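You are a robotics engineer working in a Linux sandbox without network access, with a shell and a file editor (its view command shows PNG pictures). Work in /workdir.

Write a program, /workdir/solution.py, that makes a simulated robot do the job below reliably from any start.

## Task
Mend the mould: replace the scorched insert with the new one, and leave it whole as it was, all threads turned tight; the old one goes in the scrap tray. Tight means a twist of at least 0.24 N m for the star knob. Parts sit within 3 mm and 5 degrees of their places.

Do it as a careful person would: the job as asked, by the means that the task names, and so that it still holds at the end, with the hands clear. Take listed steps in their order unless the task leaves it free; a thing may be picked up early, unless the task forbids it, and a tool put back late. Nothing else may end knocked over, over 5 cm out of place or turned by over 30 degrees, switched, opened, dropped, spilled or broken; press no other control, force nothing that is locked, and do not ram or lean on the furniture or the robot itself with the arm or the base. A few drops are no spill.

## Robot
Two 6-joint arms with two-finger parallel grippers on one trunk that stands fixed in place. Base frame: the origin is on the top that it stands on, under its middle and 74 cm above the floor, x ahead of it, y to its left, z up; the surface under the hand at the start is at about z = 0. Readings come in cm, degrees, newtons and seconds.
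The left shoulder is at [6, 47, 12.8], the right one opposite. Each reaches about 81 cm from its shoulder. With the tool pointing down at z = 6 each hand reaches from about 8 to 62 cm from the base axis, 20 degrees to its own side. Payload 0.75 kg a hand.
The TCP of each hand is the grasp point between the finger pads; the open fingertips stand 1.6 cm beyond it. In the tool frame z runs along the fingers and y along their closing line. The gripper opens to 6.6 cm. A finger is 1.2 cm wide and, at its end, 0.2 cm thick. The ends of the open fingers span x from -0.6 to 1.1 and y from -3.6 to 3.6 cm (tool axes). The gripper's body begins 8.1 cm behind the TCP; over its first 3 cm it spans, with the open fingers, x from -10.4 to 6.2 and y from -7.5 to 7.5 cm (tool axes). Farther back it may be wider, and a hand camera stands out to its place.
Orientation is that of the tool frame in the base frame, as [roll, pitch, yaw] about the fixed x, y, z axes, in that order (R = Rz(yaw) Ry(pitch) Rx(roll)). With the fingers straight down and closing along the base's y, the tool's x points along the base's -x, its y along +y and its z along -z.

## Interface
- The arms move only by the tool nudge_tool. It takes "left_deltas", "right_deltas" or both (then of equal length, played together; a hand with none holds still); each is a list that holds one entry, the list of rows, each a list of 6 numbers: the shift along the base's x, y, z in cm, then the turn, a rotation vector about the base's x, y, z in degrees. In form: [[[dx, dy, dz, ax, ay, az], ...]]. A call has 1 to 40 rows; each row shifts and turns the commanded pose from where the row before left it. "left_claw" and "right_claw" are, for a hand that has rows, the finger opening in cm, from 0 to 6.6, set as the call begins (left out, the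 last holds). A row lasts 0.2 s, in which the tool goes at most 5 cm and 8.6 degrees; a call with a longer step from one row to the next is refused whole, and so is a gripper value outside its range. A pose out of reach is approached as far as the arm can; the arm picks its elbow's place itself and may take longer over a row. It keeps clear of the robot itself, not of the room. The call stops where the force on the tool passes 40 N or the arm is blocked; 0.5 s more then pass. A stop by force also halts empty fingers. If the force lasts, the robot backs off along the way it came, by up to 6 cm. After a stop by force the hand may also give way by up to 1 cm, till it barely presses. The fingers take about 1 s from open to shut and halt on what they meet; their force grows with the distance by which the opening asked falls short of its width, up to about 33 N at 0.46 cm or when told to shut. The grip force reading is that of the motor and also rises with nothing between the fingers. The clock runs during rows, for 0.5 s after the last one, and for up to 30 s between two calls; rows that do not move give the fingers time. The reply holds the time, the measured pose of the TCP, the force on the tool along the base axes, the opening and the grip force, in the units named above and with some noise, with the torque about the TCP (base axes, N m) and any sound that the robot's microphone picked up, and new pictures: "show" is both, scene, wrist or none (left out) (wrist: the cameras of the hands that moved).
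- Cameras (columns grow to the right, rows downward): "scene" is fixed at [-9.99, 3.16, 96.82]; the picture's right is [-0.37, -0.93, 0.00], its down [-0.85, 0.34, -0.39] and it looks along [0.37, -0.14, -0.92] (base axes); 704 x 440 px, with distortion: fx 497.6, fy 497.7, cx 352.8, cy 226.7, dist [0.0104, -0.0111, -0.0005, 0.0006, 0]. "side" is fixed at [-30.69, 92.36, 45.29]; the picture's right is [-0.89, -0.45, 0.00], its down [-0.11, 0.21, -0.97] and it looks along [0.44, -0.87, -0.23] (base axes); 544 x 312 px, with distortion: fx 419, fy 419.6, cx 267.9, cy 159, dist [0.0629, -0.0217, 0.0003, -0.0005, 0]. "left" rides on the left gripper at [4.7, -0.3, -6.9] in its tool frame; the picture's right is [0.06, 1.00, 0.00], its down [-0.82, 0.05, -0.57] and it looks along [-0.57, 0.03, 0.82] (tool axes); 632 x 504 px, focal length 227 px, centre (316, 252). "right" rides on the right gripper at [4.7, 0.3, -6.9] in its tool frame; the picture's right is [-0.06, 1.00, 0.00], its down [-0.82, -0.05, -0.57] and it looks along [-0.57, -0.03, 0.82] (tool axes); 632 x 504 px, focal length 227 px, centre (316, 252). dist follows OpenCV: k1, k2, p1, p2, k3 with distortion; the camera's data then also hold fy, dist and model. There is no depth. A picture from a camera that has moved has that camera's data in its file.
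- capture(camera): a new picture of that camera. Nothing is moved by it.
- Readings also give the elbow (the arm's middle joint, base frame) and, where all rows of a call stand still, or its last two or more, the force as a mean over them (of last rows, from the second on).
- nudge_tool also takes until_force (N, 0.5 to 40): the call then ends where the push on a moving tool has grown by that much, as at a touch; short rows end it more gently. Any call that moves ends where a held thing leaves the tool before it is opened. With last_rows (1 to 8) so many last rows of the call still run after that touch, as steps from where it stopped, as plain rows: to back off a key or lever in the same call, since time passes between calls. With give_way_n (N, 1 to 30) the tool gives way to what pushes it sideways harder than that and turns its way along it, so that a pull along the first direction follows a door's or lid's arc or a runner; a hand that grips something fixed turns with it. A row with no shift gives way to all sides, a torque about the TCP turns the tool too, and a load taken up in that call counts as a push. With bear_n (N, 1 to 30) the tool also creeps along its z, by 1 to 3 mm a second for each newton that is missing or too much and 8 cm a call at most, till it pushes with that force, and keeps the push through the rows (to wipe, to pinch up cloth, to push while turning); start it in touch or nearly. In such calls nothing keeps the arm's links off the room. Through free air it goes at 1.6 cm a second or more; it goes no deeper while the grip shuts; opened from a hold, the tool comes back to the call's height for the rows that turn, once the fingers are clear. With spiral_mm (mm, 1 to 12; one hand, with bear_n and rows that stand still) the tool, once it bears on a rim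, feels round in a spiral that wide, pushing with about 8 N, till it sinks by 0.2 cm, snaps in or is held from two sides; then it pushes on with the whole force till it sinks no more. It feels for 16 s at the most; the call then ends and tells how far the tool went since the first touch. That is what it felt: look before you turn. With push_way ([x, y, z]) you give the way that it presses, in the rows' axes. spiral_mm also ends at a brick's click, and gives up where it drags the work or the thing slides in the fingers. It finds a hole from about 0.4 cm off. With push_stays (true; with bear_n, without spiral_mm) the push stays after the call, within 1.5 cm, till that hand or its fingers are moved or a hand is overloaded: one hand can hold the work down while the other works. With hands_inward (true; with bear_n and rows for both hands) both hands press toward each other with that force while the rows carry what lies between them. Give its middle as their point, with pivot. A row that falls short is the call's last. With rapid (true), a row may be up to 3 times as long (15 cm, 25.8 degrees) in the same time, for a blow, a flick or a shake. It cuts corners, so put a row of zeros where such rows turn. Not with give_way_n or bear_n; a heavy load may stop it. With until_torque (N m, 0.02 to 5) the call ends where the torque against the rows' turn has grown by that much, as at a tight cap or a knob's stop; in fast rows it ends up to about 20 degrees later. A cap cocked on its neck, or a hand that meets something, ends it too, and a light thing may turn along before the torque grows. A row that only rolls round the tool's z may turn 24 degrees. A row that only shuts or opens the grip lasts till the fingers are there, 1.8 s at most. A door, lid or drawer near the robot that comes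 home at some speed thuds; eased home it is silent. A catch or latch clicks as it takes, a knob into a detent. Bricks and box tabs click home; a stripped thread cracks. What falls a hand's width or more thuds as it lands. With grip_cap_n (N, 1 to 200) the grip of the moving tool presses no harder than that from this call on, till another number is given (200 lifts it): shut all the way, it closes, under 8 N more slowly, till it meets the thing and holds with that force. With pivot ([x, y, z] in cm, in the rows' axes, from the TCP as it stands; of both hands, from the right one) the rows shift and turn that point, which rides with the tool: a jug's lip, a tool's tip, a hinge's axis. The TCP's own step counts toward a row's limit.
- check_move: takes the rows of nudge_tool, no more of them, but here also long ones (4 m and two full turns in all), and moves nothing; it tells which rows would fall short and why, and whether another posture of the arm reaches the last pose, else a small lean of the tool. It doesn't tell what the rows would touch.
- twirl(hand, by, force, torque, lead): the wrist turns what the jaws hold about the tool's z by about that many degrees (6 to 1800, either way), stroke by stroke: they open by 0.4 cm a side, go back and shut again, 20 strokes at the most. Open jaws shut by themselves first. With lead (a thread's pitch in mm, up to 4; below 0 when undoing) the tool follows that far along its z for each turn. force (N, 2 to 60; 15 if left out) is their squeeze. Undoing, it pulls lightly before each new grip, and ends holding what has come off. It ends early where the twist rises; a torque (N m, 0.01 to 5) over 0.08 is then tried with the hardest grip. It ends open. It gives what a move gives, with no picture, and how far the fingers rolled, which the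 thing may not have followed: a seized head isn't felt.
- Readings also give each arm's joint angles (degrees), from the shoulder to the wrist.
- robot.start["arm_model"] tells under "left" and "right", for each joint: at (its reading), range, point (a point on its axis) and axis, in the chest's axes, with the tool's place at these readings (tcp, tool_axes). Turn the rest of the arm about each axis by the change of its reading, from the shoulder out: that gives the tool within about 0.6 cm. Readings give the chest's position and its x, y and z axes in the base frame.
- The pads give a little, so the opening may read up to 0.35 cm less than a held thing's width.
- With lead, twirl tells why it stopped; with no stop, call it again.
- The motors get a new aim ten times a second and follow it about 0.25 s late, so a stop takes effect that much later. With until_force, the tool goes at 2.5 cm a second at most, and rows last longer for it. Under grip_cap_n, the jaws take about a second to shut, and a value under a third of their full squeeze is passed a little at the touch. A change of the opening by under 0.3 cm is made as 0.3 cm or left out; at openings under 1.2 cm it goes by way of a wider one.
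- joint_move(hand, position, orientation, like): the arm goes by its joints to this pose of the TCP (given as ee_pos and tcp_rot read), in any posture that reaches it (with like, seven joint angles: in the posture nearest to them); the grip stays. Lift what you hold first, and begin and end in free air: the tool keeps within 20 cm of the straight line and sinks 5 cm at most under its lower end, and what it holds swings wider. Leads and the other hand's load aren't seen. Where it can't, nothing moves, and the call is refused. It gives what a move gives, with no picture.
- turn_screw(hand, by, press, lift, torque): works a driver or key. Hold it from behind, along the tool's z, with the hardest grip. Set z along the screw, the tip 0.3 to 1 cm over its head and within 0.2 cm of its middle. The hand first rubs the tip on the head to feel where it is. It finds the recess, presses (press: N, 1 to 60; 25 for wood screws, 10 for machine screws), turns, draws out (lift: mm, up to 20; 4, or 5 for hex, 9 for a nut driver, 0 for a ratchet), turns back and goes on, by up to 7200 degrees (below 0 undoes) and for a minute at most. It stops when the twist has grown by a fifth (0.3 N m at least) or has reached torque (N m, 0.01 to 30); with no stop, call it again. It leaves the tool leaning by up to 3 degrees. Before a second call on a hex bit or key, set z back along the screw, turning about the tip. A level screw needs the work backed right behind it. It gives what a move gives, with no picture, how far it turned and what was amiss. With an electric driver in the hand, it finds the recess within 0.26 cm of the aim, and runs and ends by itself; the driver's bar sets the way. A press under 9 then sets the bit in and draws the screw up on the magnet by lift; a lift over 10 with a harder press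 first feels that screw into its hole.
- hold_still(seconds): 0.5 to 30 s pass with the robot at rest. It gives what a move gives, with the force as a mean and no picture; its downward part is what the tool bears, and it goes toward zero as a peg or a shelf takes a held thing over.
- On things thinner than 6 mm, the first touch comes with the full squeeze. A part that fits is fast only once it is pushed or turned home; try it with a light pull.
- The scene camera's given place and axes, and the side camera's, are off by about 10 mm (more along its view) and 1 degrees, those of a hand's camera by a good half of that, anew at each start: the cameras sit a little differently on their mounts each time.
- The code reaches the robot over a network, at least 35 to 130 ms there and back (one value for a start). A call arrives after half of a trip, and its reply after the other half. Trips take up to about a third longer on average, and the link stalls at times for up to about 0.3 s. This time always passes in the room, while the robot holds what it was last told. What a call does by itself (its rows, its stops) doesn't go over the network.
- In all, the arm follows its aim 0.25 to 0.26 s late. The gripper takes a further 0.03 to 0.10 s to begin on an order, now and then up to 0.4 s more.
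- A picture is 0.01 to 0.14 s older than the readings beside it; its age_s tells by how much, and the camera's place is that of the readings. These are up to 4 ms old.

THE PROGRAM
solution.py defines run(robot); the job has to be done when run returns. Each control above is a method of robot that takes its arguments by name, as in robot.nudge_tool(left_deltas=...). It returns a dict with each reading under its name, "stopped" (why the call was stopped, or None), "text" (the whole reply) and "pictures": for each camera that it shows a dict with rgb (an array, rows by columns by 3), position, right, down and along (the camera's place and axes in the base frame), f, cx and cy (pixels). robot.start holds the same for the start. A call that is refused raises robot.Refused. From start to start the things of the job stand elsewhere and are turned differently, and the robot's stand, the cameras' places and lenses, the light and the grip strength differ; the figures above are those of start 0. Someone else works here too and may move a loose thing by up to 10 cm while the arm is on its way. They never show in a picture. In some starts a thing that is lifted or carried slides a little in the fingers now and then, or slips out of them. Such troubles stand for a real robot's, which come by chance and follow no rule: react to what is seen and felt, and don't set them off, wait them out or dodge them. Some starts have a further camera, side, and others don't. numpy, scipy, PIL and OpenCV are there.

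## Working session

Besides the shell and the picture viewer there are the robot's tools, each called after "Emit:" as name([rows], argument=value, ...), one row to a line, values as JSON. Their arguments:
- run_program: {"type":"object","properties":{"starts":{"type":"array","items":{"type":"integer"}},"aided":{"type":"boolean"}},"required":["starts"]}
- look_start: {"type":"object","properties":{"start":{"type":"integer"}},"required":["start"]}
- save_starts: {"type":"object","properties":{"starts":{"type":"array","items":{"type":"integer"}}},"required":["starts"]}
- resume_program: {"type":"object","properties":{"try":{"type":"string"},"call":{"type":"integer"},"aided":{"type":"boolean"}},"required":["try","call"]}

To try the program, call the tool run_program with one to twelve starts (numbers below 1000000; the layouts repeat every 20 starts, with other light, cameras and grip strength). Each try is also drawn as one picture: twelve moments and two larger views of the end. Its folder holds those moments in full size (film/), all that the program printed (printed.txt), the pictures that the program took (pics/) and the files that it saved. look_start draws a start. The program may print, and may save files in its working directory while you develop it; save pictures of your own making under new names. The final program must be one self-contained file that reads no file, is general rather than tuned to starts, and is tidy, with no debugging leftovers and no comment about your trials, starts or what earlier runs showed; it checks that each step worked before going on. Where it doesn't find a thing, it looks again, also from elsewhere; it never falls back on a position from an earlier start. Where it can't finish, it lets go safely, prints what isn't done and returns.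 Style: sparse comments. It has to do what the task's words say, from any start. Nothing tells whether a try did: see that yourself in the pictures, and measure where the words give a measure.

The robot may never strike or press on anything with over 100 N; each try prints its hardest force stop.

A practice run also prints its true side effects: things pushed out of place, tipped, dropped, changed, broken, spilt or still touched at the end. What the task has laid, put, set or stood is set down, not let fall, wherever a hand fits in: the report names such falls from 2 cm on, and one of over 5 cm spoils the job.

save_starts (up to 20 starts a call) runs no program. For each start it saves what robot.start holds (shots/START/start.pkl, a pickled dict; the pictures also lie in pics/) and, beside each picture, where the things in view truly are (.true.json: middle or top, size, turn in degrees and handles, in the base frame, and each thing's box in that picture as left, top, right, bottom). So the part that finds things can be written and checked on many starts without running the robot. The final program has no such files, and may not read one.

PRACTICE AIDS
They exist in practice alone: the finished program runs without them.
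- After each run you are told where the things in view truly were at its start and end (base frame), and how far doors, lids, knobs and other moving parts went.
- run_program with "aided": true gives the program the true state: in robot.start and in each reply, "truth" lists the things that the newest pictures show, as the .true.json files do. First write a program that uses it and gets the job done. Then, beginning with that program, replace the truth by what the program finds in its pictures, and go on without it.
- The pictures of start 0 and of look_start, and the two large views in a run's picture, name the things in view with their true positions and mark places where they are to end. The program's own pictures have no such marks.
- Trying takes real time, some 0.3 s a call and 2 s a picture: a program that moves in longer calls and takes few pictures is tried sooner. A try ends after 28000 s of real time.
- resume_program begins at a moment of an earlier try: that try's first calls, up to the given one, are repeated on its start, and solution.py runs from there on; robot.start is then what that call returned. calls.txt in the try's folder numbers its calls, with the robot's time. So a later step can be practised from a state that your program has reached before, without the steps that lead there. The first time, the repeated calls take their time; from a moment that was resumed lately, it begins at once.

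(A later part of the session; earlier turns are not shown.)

```bash
cd /workdir; sed -n 335,420p dev/core.py
```

```text
def fit_jointly(views, shape, pose, middle, blocks):
    """The pose on which several pictures agree; each camera's own pose may be a little off."""
    for turn, sigmas in ((8, (5, 3.5)), (5, (3.5, 2.5)), (3, (2.5, 1.5)), (2, (2.5, 1.5, 1, 1))):
        about = pose @ frame(middle)
        fits = [fit_shape(view, shape, pose, [0.25] * 3 + [turn] * 3, blocks, None, about, sigmas) for view in views]
        counts = np.array([fit.count for fit in fits]) + 1e-6
        changes = np.array([gap(about, fit.pose @ frame(middle)) for fit in fits])
        pose = moved(about, np.average(changes, 0, counts)) @ inv(frame(middle))
    cost = np.average([fit.cost for fit in fits], 0, counts)
    return Fit(pose, np.average([fit.match for fit in fits], 0, counts), int(counts.sum()), cost)


def edge_maps(view):
    """Blurred edge strength for twelve directions of the edge's normal."""
    if view.maps is None:
        f = cv2.GaussianBlur(view.features, (0, 0), 1.2)
        gx, gy = cv2.Sobel(f, -1, 1, 0) / 8, cv2.Sobel(f, -1, 0, 1) / 8
        xx, xy, yy = (gx * gx).sum(2), (gx * gy).sum(2), (gy * gy).sum(2)
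        size = [np.sqrt(np.maximum(xx * c * c + 2 * xy * c * s + yy * s * s, 0))
                for c, s in ((np.float32(np.cos(a)), np.float32(np.sin(a))) for a in np.arange(12) * np.pi / 12)]
        pure = [np.maximum(size[k] - size[k - 6], 0) for k in range(12)]
        view.maps = [np.pad(cv2.GaussianBlur(g / (g + 0.03), (0, 0), 1.5), SLIDE) for g in pure]
    return view.maps


def edge_scores(view, shape, T, reach, blocks):
    """Edge strength along the shape's outline for each shift of up to `reach` pixels, and the outline's length."""
    points, ways = seen_edges(view, shape, T, blocks)
    uv, normal = edge_normals(lambda P: view.project(apply(T, P)), points, ways)
    bins = np.round(np.arctan2(normal[:, 1], normal[:, 0]) / np.pi * 12).astype(int) % 12
    maps, size = edge_maps(view), 2 * reach + 1
    scores = np.zeros((size, size), np.float32)
    for (u, v), k in zip(np.round(uv).astype(int) + SLIDE - reach, bins):
        scores += maps[k][v:v + size, u:u + size]
    return scores, len(points)


def slide_shape(view, shape, poses, reach, blocks=()):
    """Slide each pose across the picture to its best place; best first."""
    reach, found = min(int(reach), SLIDE), []
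    for T in poses:
        scores, count = edge_scores(view, shape, T, reach, blocks)
        if count >= 12:
            v, u = np.unravel_index(scores.argmax(), scores.shape)
            depth = apply(inv(view.pose) @ T, shape[0].corners.mean(0))[2]
            found.append((scores.max() / count, shifted(T, view.pose[:3, :2] @ [u - reach, v - reach] * depth / view.f)))
    return [T for _, T in sorted(found, key=lambda pair: -pair[0])]


def place_shape(views, shape, poses, centre, offsets, blocks=(), slack=0):
    """Shift each pose by the offset that suits all the pictures, each within some pixels; best first."""
    shifts = [np.round(view.project(centre + offsets) - view.project(centre)).astype(int).clip(-SLIDE, SLIDE) for view in views]
    found = []
    for T in poses:
        total, length = 0, 30
        for view, shift in zip(views, shifts):
            reach = abs(shift).max()
            scores, count = edge_scores(view, shape, T, reach, blocks)
            scores = cv2.dilate(scores, np.ones((2 * slack + 1,) * 2))
            total, length = total + scores[shift[:, 1] + reach, shift[:, 0] + reach], length + count
        found.append((total.max() / length ** 0.5, shifted(T, offsets[total.argmax()])))
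    return [T for _, T in sorted(found, key=lambda pair: -pair[0])]


def best_fit(view, shape, guess, spread, reach, poses=None, blocks=(), about=None, tries=3):
    starts = slide_shape(view, shape, poses or [guess], reach, blocks)[:tries]
    return max((fit_shape(view, shape, guess, spread, blocks, start, about) for start in [guess] + starts),
               key=lambda fit: fit.score)


def fit_mount(views, nominal):
    """The hand camera's true place in the tool frame, from the open fingers' outlines."""
    spread = np.array([0.6, 0.5, 0.6, 0.3, 0.3, 0.3])
    share = np.concatenate([(np.arange(n) + 0.5) / n for _, _, n, _ in FINGER_EDGES])
    a, b, _, bright = (np.repeat(part, [e[2] for e in FINGER_EDGES], 0) for part in zip(*FINGER_EDGES))
    mirror = np.array([1, -1, 1])
    ways = np.vstack([(b - a) * mirror, b - a])

    def outline(view):
        points = a + share[:, None] * (b - a) + [0, view.opening / 2, 0]
        return np.vstack([points * mirror, points])

    def normals(view, x):
        uv, normal = edge_normals(lambda P: view.pixels(apply(inv(moved(nominal, x)), P)), outline(view), ways)
        return uv, normal * np.r_[bright, -bright][:, None]
```

```bash
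cd /workdir; sed -n 1,400p dev/job.py
```

```text
from core import *
from scipy import ndimage

# ---------------------------------------------------------------- things

# Tests on brightness, redness and greenness, each less that of the bare table.
COLOURS = {
    'bare': lambda light, red, green: (red < 0.14) & (light > -0.8) & (light < 0.33),
    'metal': lambda light, red, green: (light > -0.45) & (red > 0.16) & (red < 0.5),
    'brass': lambda light, red, green: (green > 0.42) & (green > 0.6 * red),
    'brown': lambda light, red, green: (light < -0.4) & (red > 0.45) & (green > 0.26 * red) & (green < 0.62 * red),
    'black': lambda light, red, green: (light < -0.35) & (red > 0.08) & (red < 0.6),
    'red': lambda light, red, green: (red > 0.7) & (green < 0.26 * red),
}


def coloured(view, points, colour, blocks=()):
    return COLOURS[colour](*np.moveaxis(view.tones(points, blocks) - view.arm.bare, -1, 0))


def grid(xs, ys, z=0.0):
    return np.stack(np.meshgrid(xs, ys, [z], indexing='ij'), -1)[:, :, 0]


def level(T, z=0.0):
    return upright(T[0, 3], T[1, 3], z, yaw_of(T))


def turns(yaws, pitches, rolls):
    return [rot([0, 0, a]) @ rot([b, 0, 0]) @ rot([0, c, 0]) for a in yaws for b in pitches for c in rolls]


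def all_round(width):
    return [(rot([0, 0, a])[:, 1], width) for a in range(0, 360, 30)]


class Thing:
    """A loose thing that stands on its own z = 0. While it sits on the mould, `seat` is its pose there."""
    period, weight = 180, 0.0

    def __init__(self, home=None):
        self.home, self.seat, self.pose, self.lost = home, home, None, False
        self.footprint = grid(*(np.linspace(-side / 2, side / 2, int(side / 1.4) + 2) for side in self.size[:2])).reshape(-1, 3)
        self.corners = np.vstack([prism.corners for prism in self.shape])
        self.points = np.vstack([self.footprint, self.footprint + [0, 0, self.size[2]]])

    @property
    def stands(self):
        return self.seat is None and not self.lost and tilt_of(self.pose) < 0.01 and self.pose[2, 3] == 0

    def missing(self, why):
        self.lost = True
        return Trouble(f'the {self.name} {why}')


class Mould(Thing):
    name, colour, shape, size = 'mould', 'metal', BOLSTER, (5.6, 18.4, KNOB_SEAT)


class Tray(Thing):
    name, colour, shape, size = 'scrap tray', 'red', TRAY_RIM, (11.8, 8.8, 2.8)


class Part(Thing):
    """A thing to be gripped: squarely from above at the height `grip`, or by any of its `sides` at its `middle`.
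    It lies in a `stable` or a `leaning` attitude, which its `rough` shape doesn't tell from their `twins`."""
    twins, span, play = [np.eye(3)], 1.6, (0.5, 7)

    def square(self, hold):
        return (abs(hold[0, 3]) < self.play[0] and tilt_of(hold) > 180 - self.play[1]
                and -0.6 < hold[2, 3] - self.grip < 0.75 and abs(wrap(yaw_of(hold), self.period)) < 31)

    def resting(self, hold):
        """Its pose on the table, at the origin, with the hand leaning to stand it as upright as it can."""
        (x, y, z), period = (hold[:3, 2], 360) if abs(hold[1, 2]) < 0.7 else (hold[:3, 0], 90)
        T = hand_down([0, 0, 0], 0, np.clip(wrap(np.degrees(np.arctan2(x, -z)), period), -47, 33)) @ hold
        T = level(T) if tilt_of(T) < 6 else T
        return shifted(T, -np.r_[apply(T, [0, 0, self.middle])[:2], apply(T, self.corners)[:, 2].min()])


class Insert(Part):
    name, colour, shape, rough, size, grip, middle = 'new insert', 'brass', INSERT, INSERT[:1], (2.2, 3.0, 2.4), 2.95, 1.2
    sides = [(sign * np.eye(3)[k], width) for k, width in ((1, 3.0), (0, 2.2), (2, 2.4)) for sign in (1, -1)]
    stable = turns(range(0, 180, 10), (0, 90), (0, 90))
    leaning = turns(range(0, 180, 12), (0, 22, -22, 45, -45, 68, -68, 90), (0, 22, 45, 68))
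    twins = turns([0], [0], (0, 90, 180, 270))


class Knob(Part):
    name, colour, shape, rough, size, grip, middle = 'star knob', 'black', KNOB, ROUND_KNOB, (3.0, 3.0, 2.1), 2.35, 1.5
    sides, period, play = all_round(3.1), 60, (0.18, 3)
    stable = turns([0], [0], (0, 180)) + turns(range(0, 360, 12), [0], [59])
    leaning = turns(range(0, 360, 12), [0], (20, 40, 75, 90, 110, 135, 160))
    twins = turns(range(0, 60, 12), [0], [0])
    undone, phase = 0, None


class Plate(Part):
    name, colour, shape, rough, size, grip, middle = 'top plate', 'metal', PLATE, PLATE, (5.6, 18.4, 1.45), 3.3, 2.6
    sides, weight, span = all_round(2.7), 3.8, 6
    stable = turns(range(0, 180, 6), [0], (0, 90, -90, 125, -125))
    leaning = turns(range(0, 180, 9), (0, 8, -8, 16, -16), (0, 15, -15, 32, -32, 55, -55))


def search(view, thing, places, blocks=(), spread=(1, 1, 0.25, 0.7, 0.7, 8)):
    """The best fit of a thing that stands on the table where it last stood, or near one of these places."""
    fits = [Fit(None) if thing.pose is None else fit_shape(view, thing.shape, level(thing.pose), spread, blocks)]
    if fits[0].match > 0.42 and fits[0].count > 50:
        return fits[0]
    step, eye = max(1.0, min(thing.size[:2]) / 2.3), view.pose[:3, 3]
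    tops = places + [0, 0, thing.size[2]]
    tops = tops[coloured(view, tops, thing.colour, blocks)]
    _, first = np.unique(np.round(tops[:, :2] / step), axis=0, return_index=True)
    yaws = np.arange(0, thing.period, 8 if thing.size[1] > 5 else 12)
    poses = [upright(x, y, 0, yaw) for x, y, _ in tops[np.sort(first)[:30]] for yaw in yaws]
    for T in poses and slide_shape(view, thing.shape, poses, step * view.f / norm(tops[0] - eye) + 3, blocks)[:8]:
        fit = fit_shape(view, thing.shape, shifted(T, (T[:3, 3] - eye) * T[2, 3] / (eye[2] - T[2, 3])), spread, blocks)
        face = apply(fit.pose, thing.footprint * 0.8 + [0, 0, thing.size[2]])
        if coloured(view, face, thing.colour, blocks).sum() > 0.25 * view.sees(face, blocks).sum():
            fits.append(fit)
    return max(fits, key=lambda fit: fit.match * np.sqrt(fit.count))


def fit_held(view, part, hold):
    """The best fit of a part between the fingers, as it sat or where it may have slid to."""
    tool, spins = view.tool, range(0, 60, 15) if part.period == 60 else [0]
    spread = [0.15, 0.05, 0.2, 0.7, 2.5, 30 if part.period == 60 and tilt_of(hold) > 170 else 1]
    kept = best_fit(view, part.shape, tool @ hold, spread, 12, [tool @ hold @ upright(0, 0, 0, a) for a in spins], about=tool)
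    poses = [tool @ frame([0, 0, 1 + z], rot([0, tilt, 0])) @ frame([0, 0, -1]) @ inv(tool) @ kept.pose
             for z in (-0.3, 0.2, 0.7, 1.2) for tilt in range(-30, 31, 6)]
    offsets = np.outer(np.arange(-1, 1, 0.04), tool[:3, 0])
    starts = place_shape([view], part.shape, poses, apply(kept.pose, [0, 0, part.middle]), offsets)[:4]
    slid = max((fit_shape(view, part.shape, T, spread, about=tool) for T in starts), key=lambda fit: fit.support)
    return slid if slid.support > 1.12 * kept.support else kept


def search_lying(views, part, centre, blocks, levels):
    """The best fit, in several pictures, of a part that lies near this point on one of these levels."""
    def refined(shape, poses):
        fits = [fit_jointly(views, shape, T, middle[:3, 3], blocks) for T in poses]
        return max(fits, key=lambda fit: fit.support * (apply(fit.pose, part.corners)[:, 2].min() > -0.6))

    def best(attitudes, z):
        poses = [frame(centre * [1, 1, 0], R) @ inv(middle) for R in attitudes]
        poses = [shifted(T, [0, 0, z - apply(T, part.corners)[:, 2].min()]) for T in poses]
        for reach, keep in ((part.span, 40), (0.8, 6)):
            offsets = grid(*[np.linspace(-reach, reach, 41)] * 2).reshape(-1, 3)
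            poses = place_shape(views, part.rough, poses, (poses[0] @ middle)[:3, 3], offsets, blocks, 3)[:keep]
        pose = refined(part.rough, poses).pose
        return refined(part.shape, [pose @ middle @ frame(R=R) @ inv(middle) for R in part.twins])

    middle = frame([0, 0, part.middle])
    fit = max((best(part.stable, z) for z in levels), key=lambda fit: fit.support)
    if fit.match < 0.42 or len(levels) > 1:
        leaning = max((best(part.leaning, z) for z in levels), key=lambda fit: fit.support)
        return leaning if leaning.support > 1.1 * fit.support else fit
    return fit


class Table:
    """How high things stand on the table. Whatever isn't known is taken to rise as steeply as a leaning card."""
    STEP, CORNER = 0.5, np.array([-4, -46])
    CELLS = grid(np.arange(-4, 66, STEP), np.arange(-46, 46, STEP))

    def __init__(self):
        self.bare = np.zeros(self.CELLS.shape[:2], bool)

    def add(self, views, known):
        self.bare |= ndimage.distance_transform_edt(self.draw(known) == 0) < 1.8 / self.STEP
        for view in views:
            self.bare |= coloured(view, self.CELLS, 'bare')
        bare = ndimage.binary_closing(np.pad(self.bare, 3, 'edge'), iterations=2)[3:-3, 3:-3]
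        patches, _ = ndimage.label(ndimage.binary_opening(bare, iterations=2))
        bare = patches == np.bincount(patches[patches > 0]).argmax()
        self.ground = np.minimum(2 * self.STEP * ndimage.distance_transform_edt(~bare), 27)

    def draw(self, known):
        heights = np.zeros(self.CELLS.shape[:2], np.float32)
        for corners in sorted((apply(T, prism.corners) for T, prism in known), key=lambda c: c[:, 2].max()):
            cells = np.round((corners[:, :2] - self.CORNER) / self.STEP).astype(np.int32)[:, ::-1]
            cv2.fillConvexPoly(heights, cv2.convexHull(np.ascontiguousarray(cells)), corners[:, 2].max())
        return heights

    def heights(self, known):
        return ndimage.maximum_filter(np.maximum(self.ground, self.draw(known)), 3)

    def at(self, values, points):
        cell = np.clip(np.round((points[..., :2] - self.CORNER) / self.STEP).astype(int), 0, np.array(values.shape) - 1)
        return values[cell[..., 0], cell[..., 1]]

    def clearance(self, heights, points):
        return (points[..., 2] - self.at(heights, points)).min(-1)


def trunk_clearance(points):
    return norm(points[..., :2], axis=-1).min(-1) - 4.0


class Grasp:
    """A pose of the hand round a part, and the tilt with which the part can then be set down."""

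    def __init__(self, pose, width, tilt, cost):
        self.pose, self.width, self.tilt, self.cost = pose, width, tilt, cost


def ways_to_grip(part, pose):
    for turn in range(0, 360, part.period):
        hand = pose @ hand_down([0, 0, part.grip], turn) @ frame([-0.06, 0, 0])
        yield Grasp(hand, part.sides[0][1], -1, -3 + 0.5 * (part.weight > 0 < turn))
    for axis, width in part.sides:
        across = pose[:3, :3] @ axis
        if abs(across[2]) < 0.6:
            down = across * across[2] - [0, 0, 1]
            down /= norm(down)
            for lean in (0, 12, -15, 24, -30, 35, -45):
                R = np.c_[np.cross(across, down), across, down] @ rot([0, lean, 0])
                for depth in (0.9, 1.4):
                    hand = frame(apply(pose, [0, 0, part.middle]) - depth * R[:, 2], R)
                    tilt = 135 if axis[2] else tilt_of(part.resting(inv(hand) @ pose))
                    yield Grasp(hand, width, tilt, max(tilt - 10, 0) / 25 + abs(lean) / 60 + depth / 2 + 2 * abs(across[2]))


# ---------------------------------------------------------------- seeing

class Scene:
    """Both arms, and what is known of the things before them."""

    def __init__(self, robot):
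        self.arms = [Arm(robot, 'left'), Arm(robot, 'right')]
        self.knobs = [Knob(upright(0, y, KNOB_SEAT)) for y in STUDS]
        self.plate = Plate(upright(0, 0, PLATE_SEAT))
        self.inserts = [Insert(upright(0, y, POCKET_FLOOR, 90)) for y in POCKETS]
        self.new, self.old, self.tray, self.mould = Insert(), None, Tray(), Mould()
        self.parts = self.knobs + [self.plate] + self.inserts + [self.new]
        self.table = None

    def holder(self, thing):
        return next((arm for arm in self.arms if arm.held is thing), None)

    def arms_at(self, pose):
        """The arms that reach this place, nearest first."""
        return sorted((arm for arm in self.arms if arm.distance(pose) < 56), key=lambda arm: arm.distance(pose))

    def pose_of(self, thing):
        return thing.pose if thing.seat is None else self.mould.pose @ thing.seat

    def mould_shape(self, without=None):
        shape = BOLSTER + [prism for y in STUDS for prism in placed(STUD, upright(0, y))]
        seated = [part for part in self.parts if part.seat is not None and not part.lost and part is not without]
        for part in seated:
            if self.plate not in seated or not isinstance(part, Insert):
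                shape += placed(ROUND_KNOB if part in self.knobs else part.shape, part.seat)
        return shape if self.plate in seated else shape + RIMS

    def loose(self, without=None):
        """The bodies of all that lies about."""
        things = [thing for thing in self.parts + [self.tray] if thing.seat is None and thing.pose is not None
                  and not thing.lost and thing is not without and not self.holder(thing)]
        return [body for thing in things for body in bodies(TRAY if thing is self.tray else thing.shape, thing.pose)]

    def known(self, without=None):
        return bodies(self.mould_shape(without), self.mould.pose) + self.loose(without)

    def in_hand(self, arm):
        return bodies(arm.held.shape, arm.pose @ arm.hold) if arm.held else []

    def travel(self, arm, goal):
        """Go to a pose over whatever lies between."""
        def at(T, z, turned=None):
            return frame([T[0, 3], T[1, 3], z], (T if turned is None else turned)[:3, :3])

        for other in self.arms:
            if other is not arm:
                self.park(other)
        arm.parked = False
        here, heights, outline = arm.pose, self.table.heights(self.known()), arm.outline()
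        low = min(here[2, 3], goal[2, 3])
        middle = frame(np.maximum((here[:3, 3] + goal[:3, 3]) / 2, [20, -99, 0]))
        routes = [[], [at(here, 0, goal)], [at(goal, 0, here)], [at(middle, 0, here), at(middle, 0, goal)]]
        options = []
        for k, route in enumerate(routes):
            try:
                path = arm.path([at(T, low) for T in [here] + route + [goal]], arm.q, 1.0)
            except Trouble:
                continue
            points = np.vstack([apply(at(moved(arm.chain.forward(q)[0], arm.error), low), outline) for q in path])
            z = low + max(0, 1.2 - self.table.clearance(heights, points))
            options.append((z + 0.5 * k + 20 * max(0, 1 - trunk_clearance(points)), z, route))
        if not options:
            raise Trouble('a place is out of reach')
        _, z, route = min(options, key=lambda option: option[0])
        note('travel', arm.name, here[:3, 3], goal[:3, 3], 'yaw', yaw_of(goal), 'z', z, len(route), np.array([o[0] for o in options]))
        lift = [at(here, z)] * bool(here[2, 3] < z - 0.1)
        drop = [at(goal, z)] * bool(goal[2, 3] < z - 0.1)
        if not arm.go(*lift, *(at(T, z) for T in route), *drop, goal, speed=2.0 if arm.held else 3.0):
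            raise Trouble('the arm met something on its way')

    def park(self, arm):
        if not arm.parked:
            arm.parked = True
            self.travel(arm, arm.rest)
            arm.parked = True
            arm.sync()

    def locate(self, arm, view, without=None, sure=True):
        """Learn from a picture of the mould where the hand truly is; False if the mould isn't seen there."""
        shape, guess, about = self.mould_shape(without), self.mould.pose, frame(arm.pose[:3, 3])
        blocks = self.in_hand(arm) + self.loose() + (bodies(without.shape, guess @ without.home) if without else [])
        fit = best_fit(view, shape, guess, [0.2] * 3 + [0.6] * 3, 12, None, blocks, about, 1) if arm.located else Fit(None)
        if fit.match < 0.3 and sure:
            poses = [guess @ upright(0, 0, 0, yaw) for yaw in range(-9, 10, 3)]
            fit = max(fit, best_fit(view, shape, guess, [1, 1, 1, 4, 4, 4], 58, poses, blocks, about, 4), key=lambda f: f.score)
        error = gap(arm.read, guess @ inv(fit.pose) @ arm.pose) if fit.count else arm.error
        note('locate' if sure else 'glimpse', arm.name, error, 'change', error - arm.error, fit.match, fit.count)
        note('PIC', view, [(shape, fit.pose)], blocks, 'locate')
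        if fit.match < 0.27 or fit.count < (40 if sure else 200):
            return False
        if arm.located and (norm((error - arm.error)[:2]) > 0.9 or abs((error - arm.error)[5]) > 2.5):
            self.mould.pose = level(fit.pose)
            error = gap(arm.read, self.mould.pose @ inv(fit.pose) @ arm.pose)
        arm.error, arm.located = error, True
        view.place(arm.pose, arm.mount)
        return True

    def track(self, arm, without=None):
        """Look at the mould and at what the hand holds."""
        view = arm.look()
        if arm.held:
            self.inspect(arm, view)
        if not self.locate(arm, view, without):
            raise self.mould.missing('is not where it was')
        return view

    def inspect(self, arm, view):
        """Measure how the part sits between the fingers."""
        part, tool = arm.held, view.tool
        fit = fit_held(view, part, arm.hold)
        hold = inv(tool) @ fit.pose
        note('inspect', arm.name, part.name, hold[:3, 3], turn_of(hold[:3, :3] @ rot([0, 180, 0])), fit.match, fit.count)
        note('PIC', view, [(part.shape, fit.pose)], (), 'inspect')
        note('TRUTH', arm, part, fit.pose)
        if fit.match > 0.2:
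            arm.hold = hold

    def free_places(self, thing, around, radius):
        """Bare places of the table, nearest first."""
        places = self.table.CELLS[self.table.heights(self.known(thing)) < 1.5]
        distance = norm(places[:, :2] - around, axis=1)
        return places[np.argsort(distance)[:(distance < radius).sum()]]

    def sight(self, arm, thing, radius=13):
        """Look again at a loose thing; how far it is from where it was thought to be."""
        view, before, blocks = arm.look(), thing.pose, self.in_hand(arm) + self.known(thing)
        if thing.stands:
            fit = search(view, thing, self.free_places(thing, before[:2, 3], radius), blocks)
        else:
            about = before @ frame([0, 0, thing.middle])
            fit = best_fit(view, thing.shape, before, [0.3] * 3 + [2] * 3, 15, None, blocks, about)
        note('sight', arm.name, thing.name, fit.pose is not None and untwist(fit.pose), fit.match, fit.count)
        note('PIC', view, [(thing.shape, fit.pose)], blocks, 'sight')
        if fit.match < 0.25:
            raise thing.missing('is not where it was')
        note('TRUTH', arm, thing, fit.pose)
        if thing.stands:
            thing.pose = upright(*fit.pose[:2, 3], 0, yaw_of(before) + wrap(yaw_of(fit.pose) - yaw_of(before), thing.period))
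            if norm(fit.pose[:2, 3] - arm.pose[:2, 3]) < 5 and arm.pose[2, 3] < 7:
                arm.error[2] -= 0.5 * fit.pose[2, 3]
        else:
            thing.pose = fit.pose
        change = gap(before, thing.pose)
        return norm(change[:3]) + norm(change[3:]) / 25

    def look_from(self, arm, pose):
        """A picture from this pose, or from as far above it as there is room; None if there is none."""
        points = apply(pose, arm.outline())
        pose = shifted(pose, [0, 0, max(0, 2 - self.table.clearance(self.table.heights(self.known()), points))])
        if trunk_clearance(points) < 1 or not arm.reaches(pose, 0):
            return None
        self.travel(arm, pose)
        view = arm.look()
        if not self.mould.lost:
            self.locate(arm, view, sure=False)
        return view

    def patches(self, views, part):
        """Points at which there is more of the part's colour than the known things account for; best first."""
        known = self.known(part)
        alike = [body for other in self.parts if type(other) is type(part) and other is not part and not other.lost
                 for body in bodies(other.shape, self.pose_of(other))]
        points = self.table.CELLS + self.table.draw(known)[..., None] * [0, 0, 1] + [0, 0, 1.1]
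        flat, votes = points.reshape(-1, 3), 0
        for view in views:
            behind = view.on_level(view.project(flat), 0)
            telling = (view.sees(flat, known) & view.sees(behind, alike)).reshape(points.shape[:2])
            votes = votes + telling * (2.0 * coloured(view, points, part.colour) - 1)
        votes = ndimage.gaussian_filter(votes * (self.table.ground < 8), 1.2)
        peaks = (votes == ndimage.maximum_filter(votes, 7)) & (votes > 0.3)
        note('patches', part.name, points[peaks][np.argsort(-votes[peaks])][:4].ravel(), np.sort(votes[peaks])[::-1][:4])
        return list(points[peaks][np.argsort(-votes[peaks])])
```

```bash
cd /workdir; sed -n 400,780p dev/job.py
```

```text
    def levels(self, part, centre):
        """The heights of the known surfaces round a point."""
        near = norm(self.table.CELLS[..., :2] - centre[:2], axis=2) < part.span + 2
        heights = np.unique(self.table.draw(self.known(part))[near])
        return heights[np.diff(heights, prepend=-1) > 0.3]

    def examine(self, part, centre):
        """Look at a point from three sides; whether the part lies there."""
        arm, views = min(self.arms, key=lambda arm: arm.distance(frame(centre))), []
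        for choice in ((-120, -90, -60), (0, 20, -20), (120, 90, 60)):
            for turn, back in ((turn, back) for back in (3, -1) for turn in choice):
                view = self.look_from(arm, hand_down(centre, arm.facing(frame(centre)) + turn) @ frame([back, 0, -6 - part.span]))
                if view:
                    views.append(view)
                    break
        if not views:
            return False
        fit = search_lying(views, part, centre, self.known(part), self.levels(part, centre))
        note('examine', part.name, centre, untwist(fit.pose), tilt_of(fit.pose), fit.match, fit.count)
        note('VIEWS', views, part, centre, fit.pose)
        note('TRUTH', arm, part, fit.pose)
        if fit.match < 0.3 or fit.count < 60:
            return False
        self.place(part, fit.pose)
        self.table.add(views, self.known())
        return True

    def place(self, thing, pose):
        """Note where a thing has been found: home, on the table or lying anyhow."""
        last = pose if thing.pose is None else self.pose_of(thing)
        pose = max((pose @ upright(0, 0, 0, turn) for turn in range(0, 360, thing.period)), key=lambda T: T[:3, 1] @ last[:3, 1])
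        thing.pose, thing.seat, thing.lost = pose, None, False
        if tilt_of(pose) < 6 and pose[2, 3] < 0.25 or not isinstance(thing, Part):
            thing.pose = level(pose)
        elif thing.home is not None:
            miss = untwist(inv(self.mould.pose @ thing.home) @ pose)
            if thing in self.knobs:
                if norm(miss[:2]) < 0.5 and miss[2] < 1.3 and tilt_of(pose) < 12:
                    thing.undone, thing.seat = THREAD, shifted(thing.home, [0, 0, np.clip(miss[2], 0, STUD_TOP - KNOB_SEAT)])
            elif norm(miss[:2]) < 0.4 and miss[2] < 0.45 and tilt_of(pose) < 6 and abs(wrap(miss[5], 180)) < 6:
                thing.seat = thing.home

    def find(self, thing):
        """Look for a thing from above, from one place after another."""
        near = np.array([22, 0, 0]) if thing.pose is None else self.pose_of(thing)[:3, 3]
        arms = [arm for arm in self.arms if arm.held] or self.arms
        stands = [(arm, np.array([x, y * arm.side, 28])) for arm in arms for x in (12, 21, 30) for y in (8, 22, 36)]
        stands.sort(key=lambda stand: norm(near[:2] - stand[1][:2] - [6, 0]))
        nearest = min(arms, key=lambda arm: arm.distance(frame(near)))
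        first = [(nearest, np.array([near[0] - 4, near[1] + y * nearest.side, 19])) for y in (6, -2)]
        views, tried = [], []
        self.mould.shape = self.mould_shape()
        for k, (arm, point) in enumerate(first + stands[:12]):
            view = self.look_from(arm, hand_down(point, 0))
            views += [view] * bool(view)
            if not views or k == 0:
                continue
            self.table.add(views[-2:], self.known())
            centres = []
            if thing.size[1] > 5:
                fit = search(views[-1], thing, self.free_places(thing, near[:2], 25) if thing is not self.mould else
                             grid(np.arange(8, 44), np.arange(-20, 21)).reshape(-1, 3), self.in_hand(arm))
                note('find', thing.name, fit.match, fit.count)
                note('PIC', views[-1], [(thing.shape, fit.pose)], (), 'find')
                if fit.match > 0.35 and thing is not self.plate:
                    return self.place(thing, fit.pose)
                centres = [apply(fit.pose, [0, 0, thing.size[2]])] if fit.match > 0.35 else []
            else:
                centres = self.patches(views, thing)[:2]
                note('VIEWS', views, thing, near, None)
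            if isinstance(thing, Part):
                under = self.table.at(ndimage.maximum_filter(self.table.draw(self.known()), 5), near)
                for centre in centres + [np.r_[near[:2], under + thing.middle]]:
                    if all(norm(centre - other) > 1.5 for other in tried):
                        tried.append(centre)
                        if self.examine(thing, centre):
                            return
        raise Trouble(f'the {thing.name} was not found')

    def check_home(self, arm, part):
        """Look whether a part sits in its place on the mould."""
        view = self.track(arm, without=part)
        home, blocks = self.mould.pose @ part.home, bodies(BOLSTER, self.mould.pose)
        fits = [fit_shape(view, part.shape, shifted(home, [0, 0, z]), [0.1, 0.1, 0.4, 2, 2, 2], blocks) for z in (0, 1)]
        fit = max(fits, key=lambda fit: fit.score)
        miss = gap(home, fit.pose)
        note('measure', part.name, miss, fit.match, fit.count, np.array([f.match for f in fits]))
        note('PIC', view, [(part.shape, fit.pose)], (), 'measure')
        note('TRUTH', arm, part, fit.pose)
        if fit.match < 0.25 or norm(miss[:2]) > 0.25 or miss[2] > 0.25 or norm(miss[3:]) > 4:
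            raise part.missing('is not home')


# ---------------------------------------------------------------- handling

class Bench(Scene):

    def grasp_for(self, arm, part, pose, worst=180):
        """The best grasp of the part at that pose, of those that set it down tilted by `worst` at most (-1: square)."""
        known, options = [body for body in self.known(part) + bodies(part.shape, pose) if body[1].solid], []

        def room(points):
            return min(distance_to(known, points), self.table.clearance(self.table.ground, points), trunk_clearance(points))

        for grasp in ways_to_grip(part, pose):
            if grasp.tilt <= worst and tilt_of(grasp.pose) > 128:
                fingers, body = finger_points(grasp.width + 1.2), np.vstack([HAND_BODY, HAND_BODY - [0, 0, 7]])
                free = min(room(apply(grasp.pose, fingers)), room(apply(grasp.pose, body)) - 0.7)
                grasp.cost += 4 * max(0.2 - free, 0) - min(free, 0.5) + abs(wrap(yaw_of(grasp.pose) + 20 * arm.side)) / 400
                options += [grasp] * bool(free > (-0.3 if worst == 180 else 0.1))
        return next((grasp for grasp in sorted(options, key=lambda grasp: grasp.cost) if arm.reaches(grasp.pose)), None)

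    def spot_for(self, arm, part, hold, here, takers, keep_free=()):
        """A roomy place near here where the hand can set the part down and a taker can go on with it, or None."""
        heights, rest = self.table.heights(self.known(part)), part.resting(hold)
        room = self.table.STEP * ndimage.distance_transform_edt(heights + self.table.draw(keep_free) == 0)
        hand = np.vstack([finger_points(4.4)[::2], HAND_BODY])
        places, options = self.table.CELLS[::3, ::3].reshape(-1, 3), []
        near = [norm(places[:, :2] - other.chain.points[1, :2], axis=1) < 54 for other in [arm] + takers]
        places = places[near[0] & np.any(near[1:], 0) & (norm(places, axis=1) > 11)]
        for yaw in range(0, 360, 30):
            T = upright(0, 0, 0, yaw) @ rest
            turn = abs(wrap(yaw_of(T @ inv(hold)) - yaw_of(here)))
            least = self.table.at(room, places[:, None] + apply(T, part.points)).min(1)
            points = places[:, None] + apply(T @ inv(hold), hand)
            ok = (least > 1.2) & (self.table.clearance(heights, points) > 0) & (trunk_clearance(points) > 1)
            wanted = 4 if tilt_of(rest) < 6 else 7
            cost = norm(places[:, :2] - here[:2, 3], axis=1) - 2.5 * np.minimum(least, wanted) + 8 * np.maximum(2.2 - least, 0)
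            options += [(c + turn / (20 if part.weight else 60), shifted(T, p)) for c, p in zip(cost[ok], places[ok])]
        for _, spot in sorted(options, key=lambda option: option[0])[:400]:
            after, worst = (level(spot), -1) if tilt_of(spot) < 30 else (spot, max(25, tilt_of(spot) - 65))
            if arm.reaches(spot @ inv(hold)) and any(self.grasp_for(taker, part, after, worst) for taker in takers):
                return spot
        return None

    def close_in(self, arm, part, yaw):
        """Bring the open fingers round a part on the mould."""
        def grasp(rise):
            return hand_down(self.pose_of(part)[:3, 3] + [0, 0, part.grip + rise], yaw_of(self.mould.pose) + yaw)

        arm.claw(6.6)
        self.travel(arm, grasp(6.5))
        arm.sync()
        self.track(arm)
        arm.go(grasp(2.8))
        self.track(arm)
        arm.settle(grasp(2.8), 0.3, 0.4, 2)
        arm.go(grasp(0.3), claw=4.4)
        self.track(arm)
        arm.settle(grasp(0), 0.09, 0.13)

    def reach_for(self, arm, part, grasp):
        """Bring the open fingers round a loose part, looking again at each stage; False if it has been moved."""
        def goal(back):
            return part.pose @ relation @ frame([0, 0, -back])

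        relation = inv(part.pose) @ grasp.pose
        arm.claw(6.6)
        self.travel(arm, goal(7))
        arm.sync()
        if self.sight(arm, part) > 2.5:
            return False
        arm.settle(goal(7), 0.5, 0.8, 3)
        arm.go(goal(3), claw=grasp.width + 2)
        if self.sight(arm, part) > 1.2:
            return False
        arm.settle(goal(3), 0.25, 0.4, 2)
        arm.go(goal(0.3), claw=grasp.width + 1.2)
        if self.sight(arm, part) > 0.7:
            arm.go(arm.pose @ frame([0, 0, -3]))
            return False
        arm.settle(goal(0), 0.08, 0.13)
        return True

    def grip(self, arm, part, width):
        arm.gripped = arm.claw(0)
        if abs(arm.gripped - width) > 0.4:
            note('bad grip', arm.opening)
            raise part.missing('was not gripped')

    def take(self, arm, part):
        """From here on the gripped part moves with the hand."""
        hold = inv(arm.pose) @ self.pose_of(part)
        arm.held, arm.weight = part, part.weight
        arm.hold = shifted(hold, apply(hold, [0, 0, part.middle]) * [0, -1, 0])
        part.pose, part.seat = self.pose_of(part), None

    def lift(self, arm):
        """Raise the held part clear of what it rests on or in."""
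        points = apply(arm.pose @ arm.hold, arm.held.points)
        rise, low = 0.3 - self.table.clearance(self.table.draw(self.known()), points), arm.pose[2, 3]
        if self.foot(arm) < 0.5 or rise < 0:
            arm.go(shifted(arm.pose, [0, 0, 1.5]))
        elif not arm.feel(low + rise, firm=8, step=0.3):
            arm.feel(low - 0.5)
            raise self.release(arm).missing('sticks')

    def pick(self, part, takers):
        """Pick a part up, with one of these hands if that can be."""
        if part.seat is None:
            for _ in range(4):
                options = [(arm, self.grasp_for(arm, part, part.pose)) for arm in self.arms if arm.distance(part.pose) < 70]
                options = [(arm, grasp) for arm, grasp in options if grasp]
                if not options:
                    raise part.missing('is out of reach')
                arm, grasp = min(options, key=lambda o: o[1].cost + 2 * (o[0] not in takers) + o[0].distance(part.pose) / 30)
                note('grasp', arm.name, part.name, untwist(grasp.pose)[:3], yaw_of(grasp.pose), 180 - tilt_of(grasp.pose), grasp.width, grasp.tilt, grasp.cost)
                if self.reach_for(arm, part, grasp):
                    break
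            else:
                raise Trouble(f'the {part.name} does not stay in one place')
            self.grip(arm, part, grasp.width)
        else:
            givers = self.arms_at(self.pose_of(part))
            arm = next((arm for arm in takers if arm in givers), givers[0])
            self.close_in(arm, part, 0 if part is self.plate else -90 * arm.side)
            self.grip(arm, part, part.sides[0][1])
        self.take(arm, part)
        self.lift(arm)
        self.inspect(arm, arm.look())
        return arm

    def release(self, arm, seat=None):
        part = arm.let_go()
        part.seat = seat
        arm.relax()
        arm.claw(arm.gripped + 1.3)
        arm.go(arm.pose @ frame([0, 0, -3]))
        return part

    def foot(self, arm):
        """Height of the held part's lowest point."""
        return apply(arm.pose @ arm.hold, arm.held.corners)[:, 2].min()

    def lower(self, arm, floor, step=0.2):
        """Set the held part down by feel; whether it came to rest on that level."""
        arm.feel(arm.pose[2, 3] - self.foot(arm) + floor - 0.8, step=step)
        if self.foot(arm) > floor + 0.35:
            self.inspect(arm, arm.look())
        note('lower', arm.held.name, self.foot(arm), floor)
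        return self.foot(arm) < floor + 0.35

    def put(self, arm, takers, keep_free=()):
        """Set the held part on the table, as upright as the hand can."""
        part = arm.held
        choices = [(takers, keep_free), (takers, ()), ([arm], ())]
        spots = (self.spot_for(arm, part, arm.hold, arm.pose, *choice) for choice in choices)
        spot = next((spot for spot in spots if spot is not None), None)
        if spot is None:
            raise Trouble(f'there is no room for the {part.name}')
        note('put', arm.name, part.name, untwist(spot), tilt_of(spot))
        hand, square = spot @ inv(arm.hold), tilt_of(spot) < 6 and tilt_of(arm.hold) > 160
        self.travel(arm, shifted(hand, [0, 0, 1.5]))
        self.inspect(arm, arm.look())
        hand = spot @ inv(arm.hold) if square else hand
        arm.settle(shifted(hand, [0, 0, 0.7]), 0.5, 0.3, 1.5)
        if not self.lower(arm, 0) and self.foot(arm) > 1.2:
            self.table.ground = np.maximum(self.table.ground, self.table.draw(bodies(part.shape, spot)))
            raise Trouble('something lies in the way')
        self.release(arm)
        if square:
            part.pose = level(part.pose)
            self.sight(arm, part, 3)
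        else:
            part.lost = True
            self.withdraw(arm)
            if not self.examine(part, apply(part.pose, [0, 0, part.middle])):
                self.find(part)

    def withdraw(self, arm):
        """Take the empty hand up and away from whatever it is at."""
        if 1 < arm.opening < 4:
            arm.relax()
            arm.claw(arm.opening + 1.3)
        if arm.pose[2, 3] < 13:
            arm.shift(-2 * arm.pose[:3, 2], [0, 0, max(0, 11 - arm.pose[2, 3])])
        arm.claw(6.6)
        arm.sync()

    def fetch(self, part, takers):
        """Get a part squarely into one of these hands, by way of the table if need be."""
        for _ in range(6):
            arm = self.holder(part) or self.pick(part, takers)
            if arm in takers and (part is self.old or part.square(arm.hold)):
                return arm
            self.put(arm, takers)
        raise Trouble(f'the {part.name} cannot be gripped squarely')

    def set_aside(self, part, takers, keep_free=()):
        """See that a part stands on the table where one of these hands can take it again."""
        for _ in range(6):
            self.put(self.holder(part) or self.pick(part, takers), takers, keep_free)
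            if self.stands_ready(part, takers):
                return
        raise Trouble(f'the {part.name} cannot be stood up')

    def stands_ready(self, part, takers):
        return not self.holder(part) and part.stands and any(self.grasp_for(arm, part, part.pose, -1) for arm in takers)

    def recover(self):
        """Free the hands, and find whatever has gone missing."""
        for arm in self.arms:
            if arm.held:
                self.lift(arm)
            elif not arm.parked:
                self.withdraw(arm)
        if self.table:
            if self.mould.lost:
                self.find(self.mould)
            for arm in self.arms:
                if arm.held:
                    self.put(arm, [arm])
            for thing in self.parts + [self.tray]:
                if thing.lost:
                    self.find(thing)


# ---------------------------------------------------------------- the job

class Job(Bench):

    def calibrate(self, arm):
        """Find how the hand's camera sits, and the colour it gives the table."""
        arm.sync()
        arm.go(hand_down([22, 33 * arm.side, 22], 0), hand_down([14, 28 * arm.side, 12], -40 * arm.side))
        views = []
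        for opening in (5.2, 6.6):
            arm.claw(opening)
            views.insert(0, arm.look())
        arm.mount, match = fit_mount(views, arm.mount)
        note('mount', arm.mount[:3, 3], match)
        arm.go(arm.rest)
        if match < 0.25:
            raise Trouble('the fingers are not seen clearly')

    def survey(self):
        """Find the mould, the tray, the new insert and the free table."""
        for arm in self.arms:
            self.calibrate(arm)
        self.mould.shape, self.mould.pose, self.table = self.mould_shape(), None, None
        views, seen = [], []
        places = grid(np.arange(8, 44), np.arange(-20, 21)).reshape(-1, 3)
        for arm in self.arms:
            own, arm.located = [], False
            for pair in (((30, 12), (13, 12)), ((22, 3), (22, 22))):
                for x, y in pair:
                    arm.go(hand_down([x, y * arm.side, 30], 0), speed=3)
                    own.append(arm.look())
                arm.bare = np.nanmedian(own[1].tones(grid(np.arange(4, 24), np.arange(-30, 31))), (0, 1))
                fits = [(search(view, self.mould, places, spread=(1, 1, 1, 4, 4, 4)), view) for view in own[-2:]]
                fit, view = max(fits, key=lambda pair: pair[0].match * pair[0].count)
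                note('mould', fit.pose is not None and untwist(fit.pose), fit.match)
                if fit.match > 0.3:
                    seen.append((view, fit.pose @ upright(0, 0, 0, 180 * round(yaw_of(fit.pose) / 180))))
                    break
            views += own
            arm.go(arm.rest, speed=3)
        if not seen:
            raise Trouble('the mould was not found')
        middles = [view.tool[:3, 3] - level(T)[:3, :3] @ apply(inv(T), view.tool[:3, 3]) for view, T in seen]
        self.mould.pose = upright(*np.mean(middles, 0)[:2], 0, np.mean([yaw_of(T) for _, T in seen]))
        for view, T in seen:
            view.arm.error = gap(view.read, self.mould.pose @ inv(T) @ view.tool)
        self.anchor()
        self.map_table(views)

    def anchor(self):
        """Turn and shift the mould's pose so that both hands' travels over it agree with their readings."""
        travels, last = [], []
        for arm in self.arms:
            marks = []
            for y in (12, 3):
                arm.go(hand_down(self.mould.pose[:3, 3] + [-1, y * arm.side, 16], 0), speed=3)
                if not self.locate(arm, arm.look()):
                    raise Trouble('the mould was not found')
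                marks.append([complex(*arm.read[:2, 3]), complex(*arm.pose[:2, 3])])
            read, true = np.diff(marks, axis=0)[0]
            travels.append(read / true)
            last.append(arm.read)
            arm.go(arm.rest, speed=3)
```

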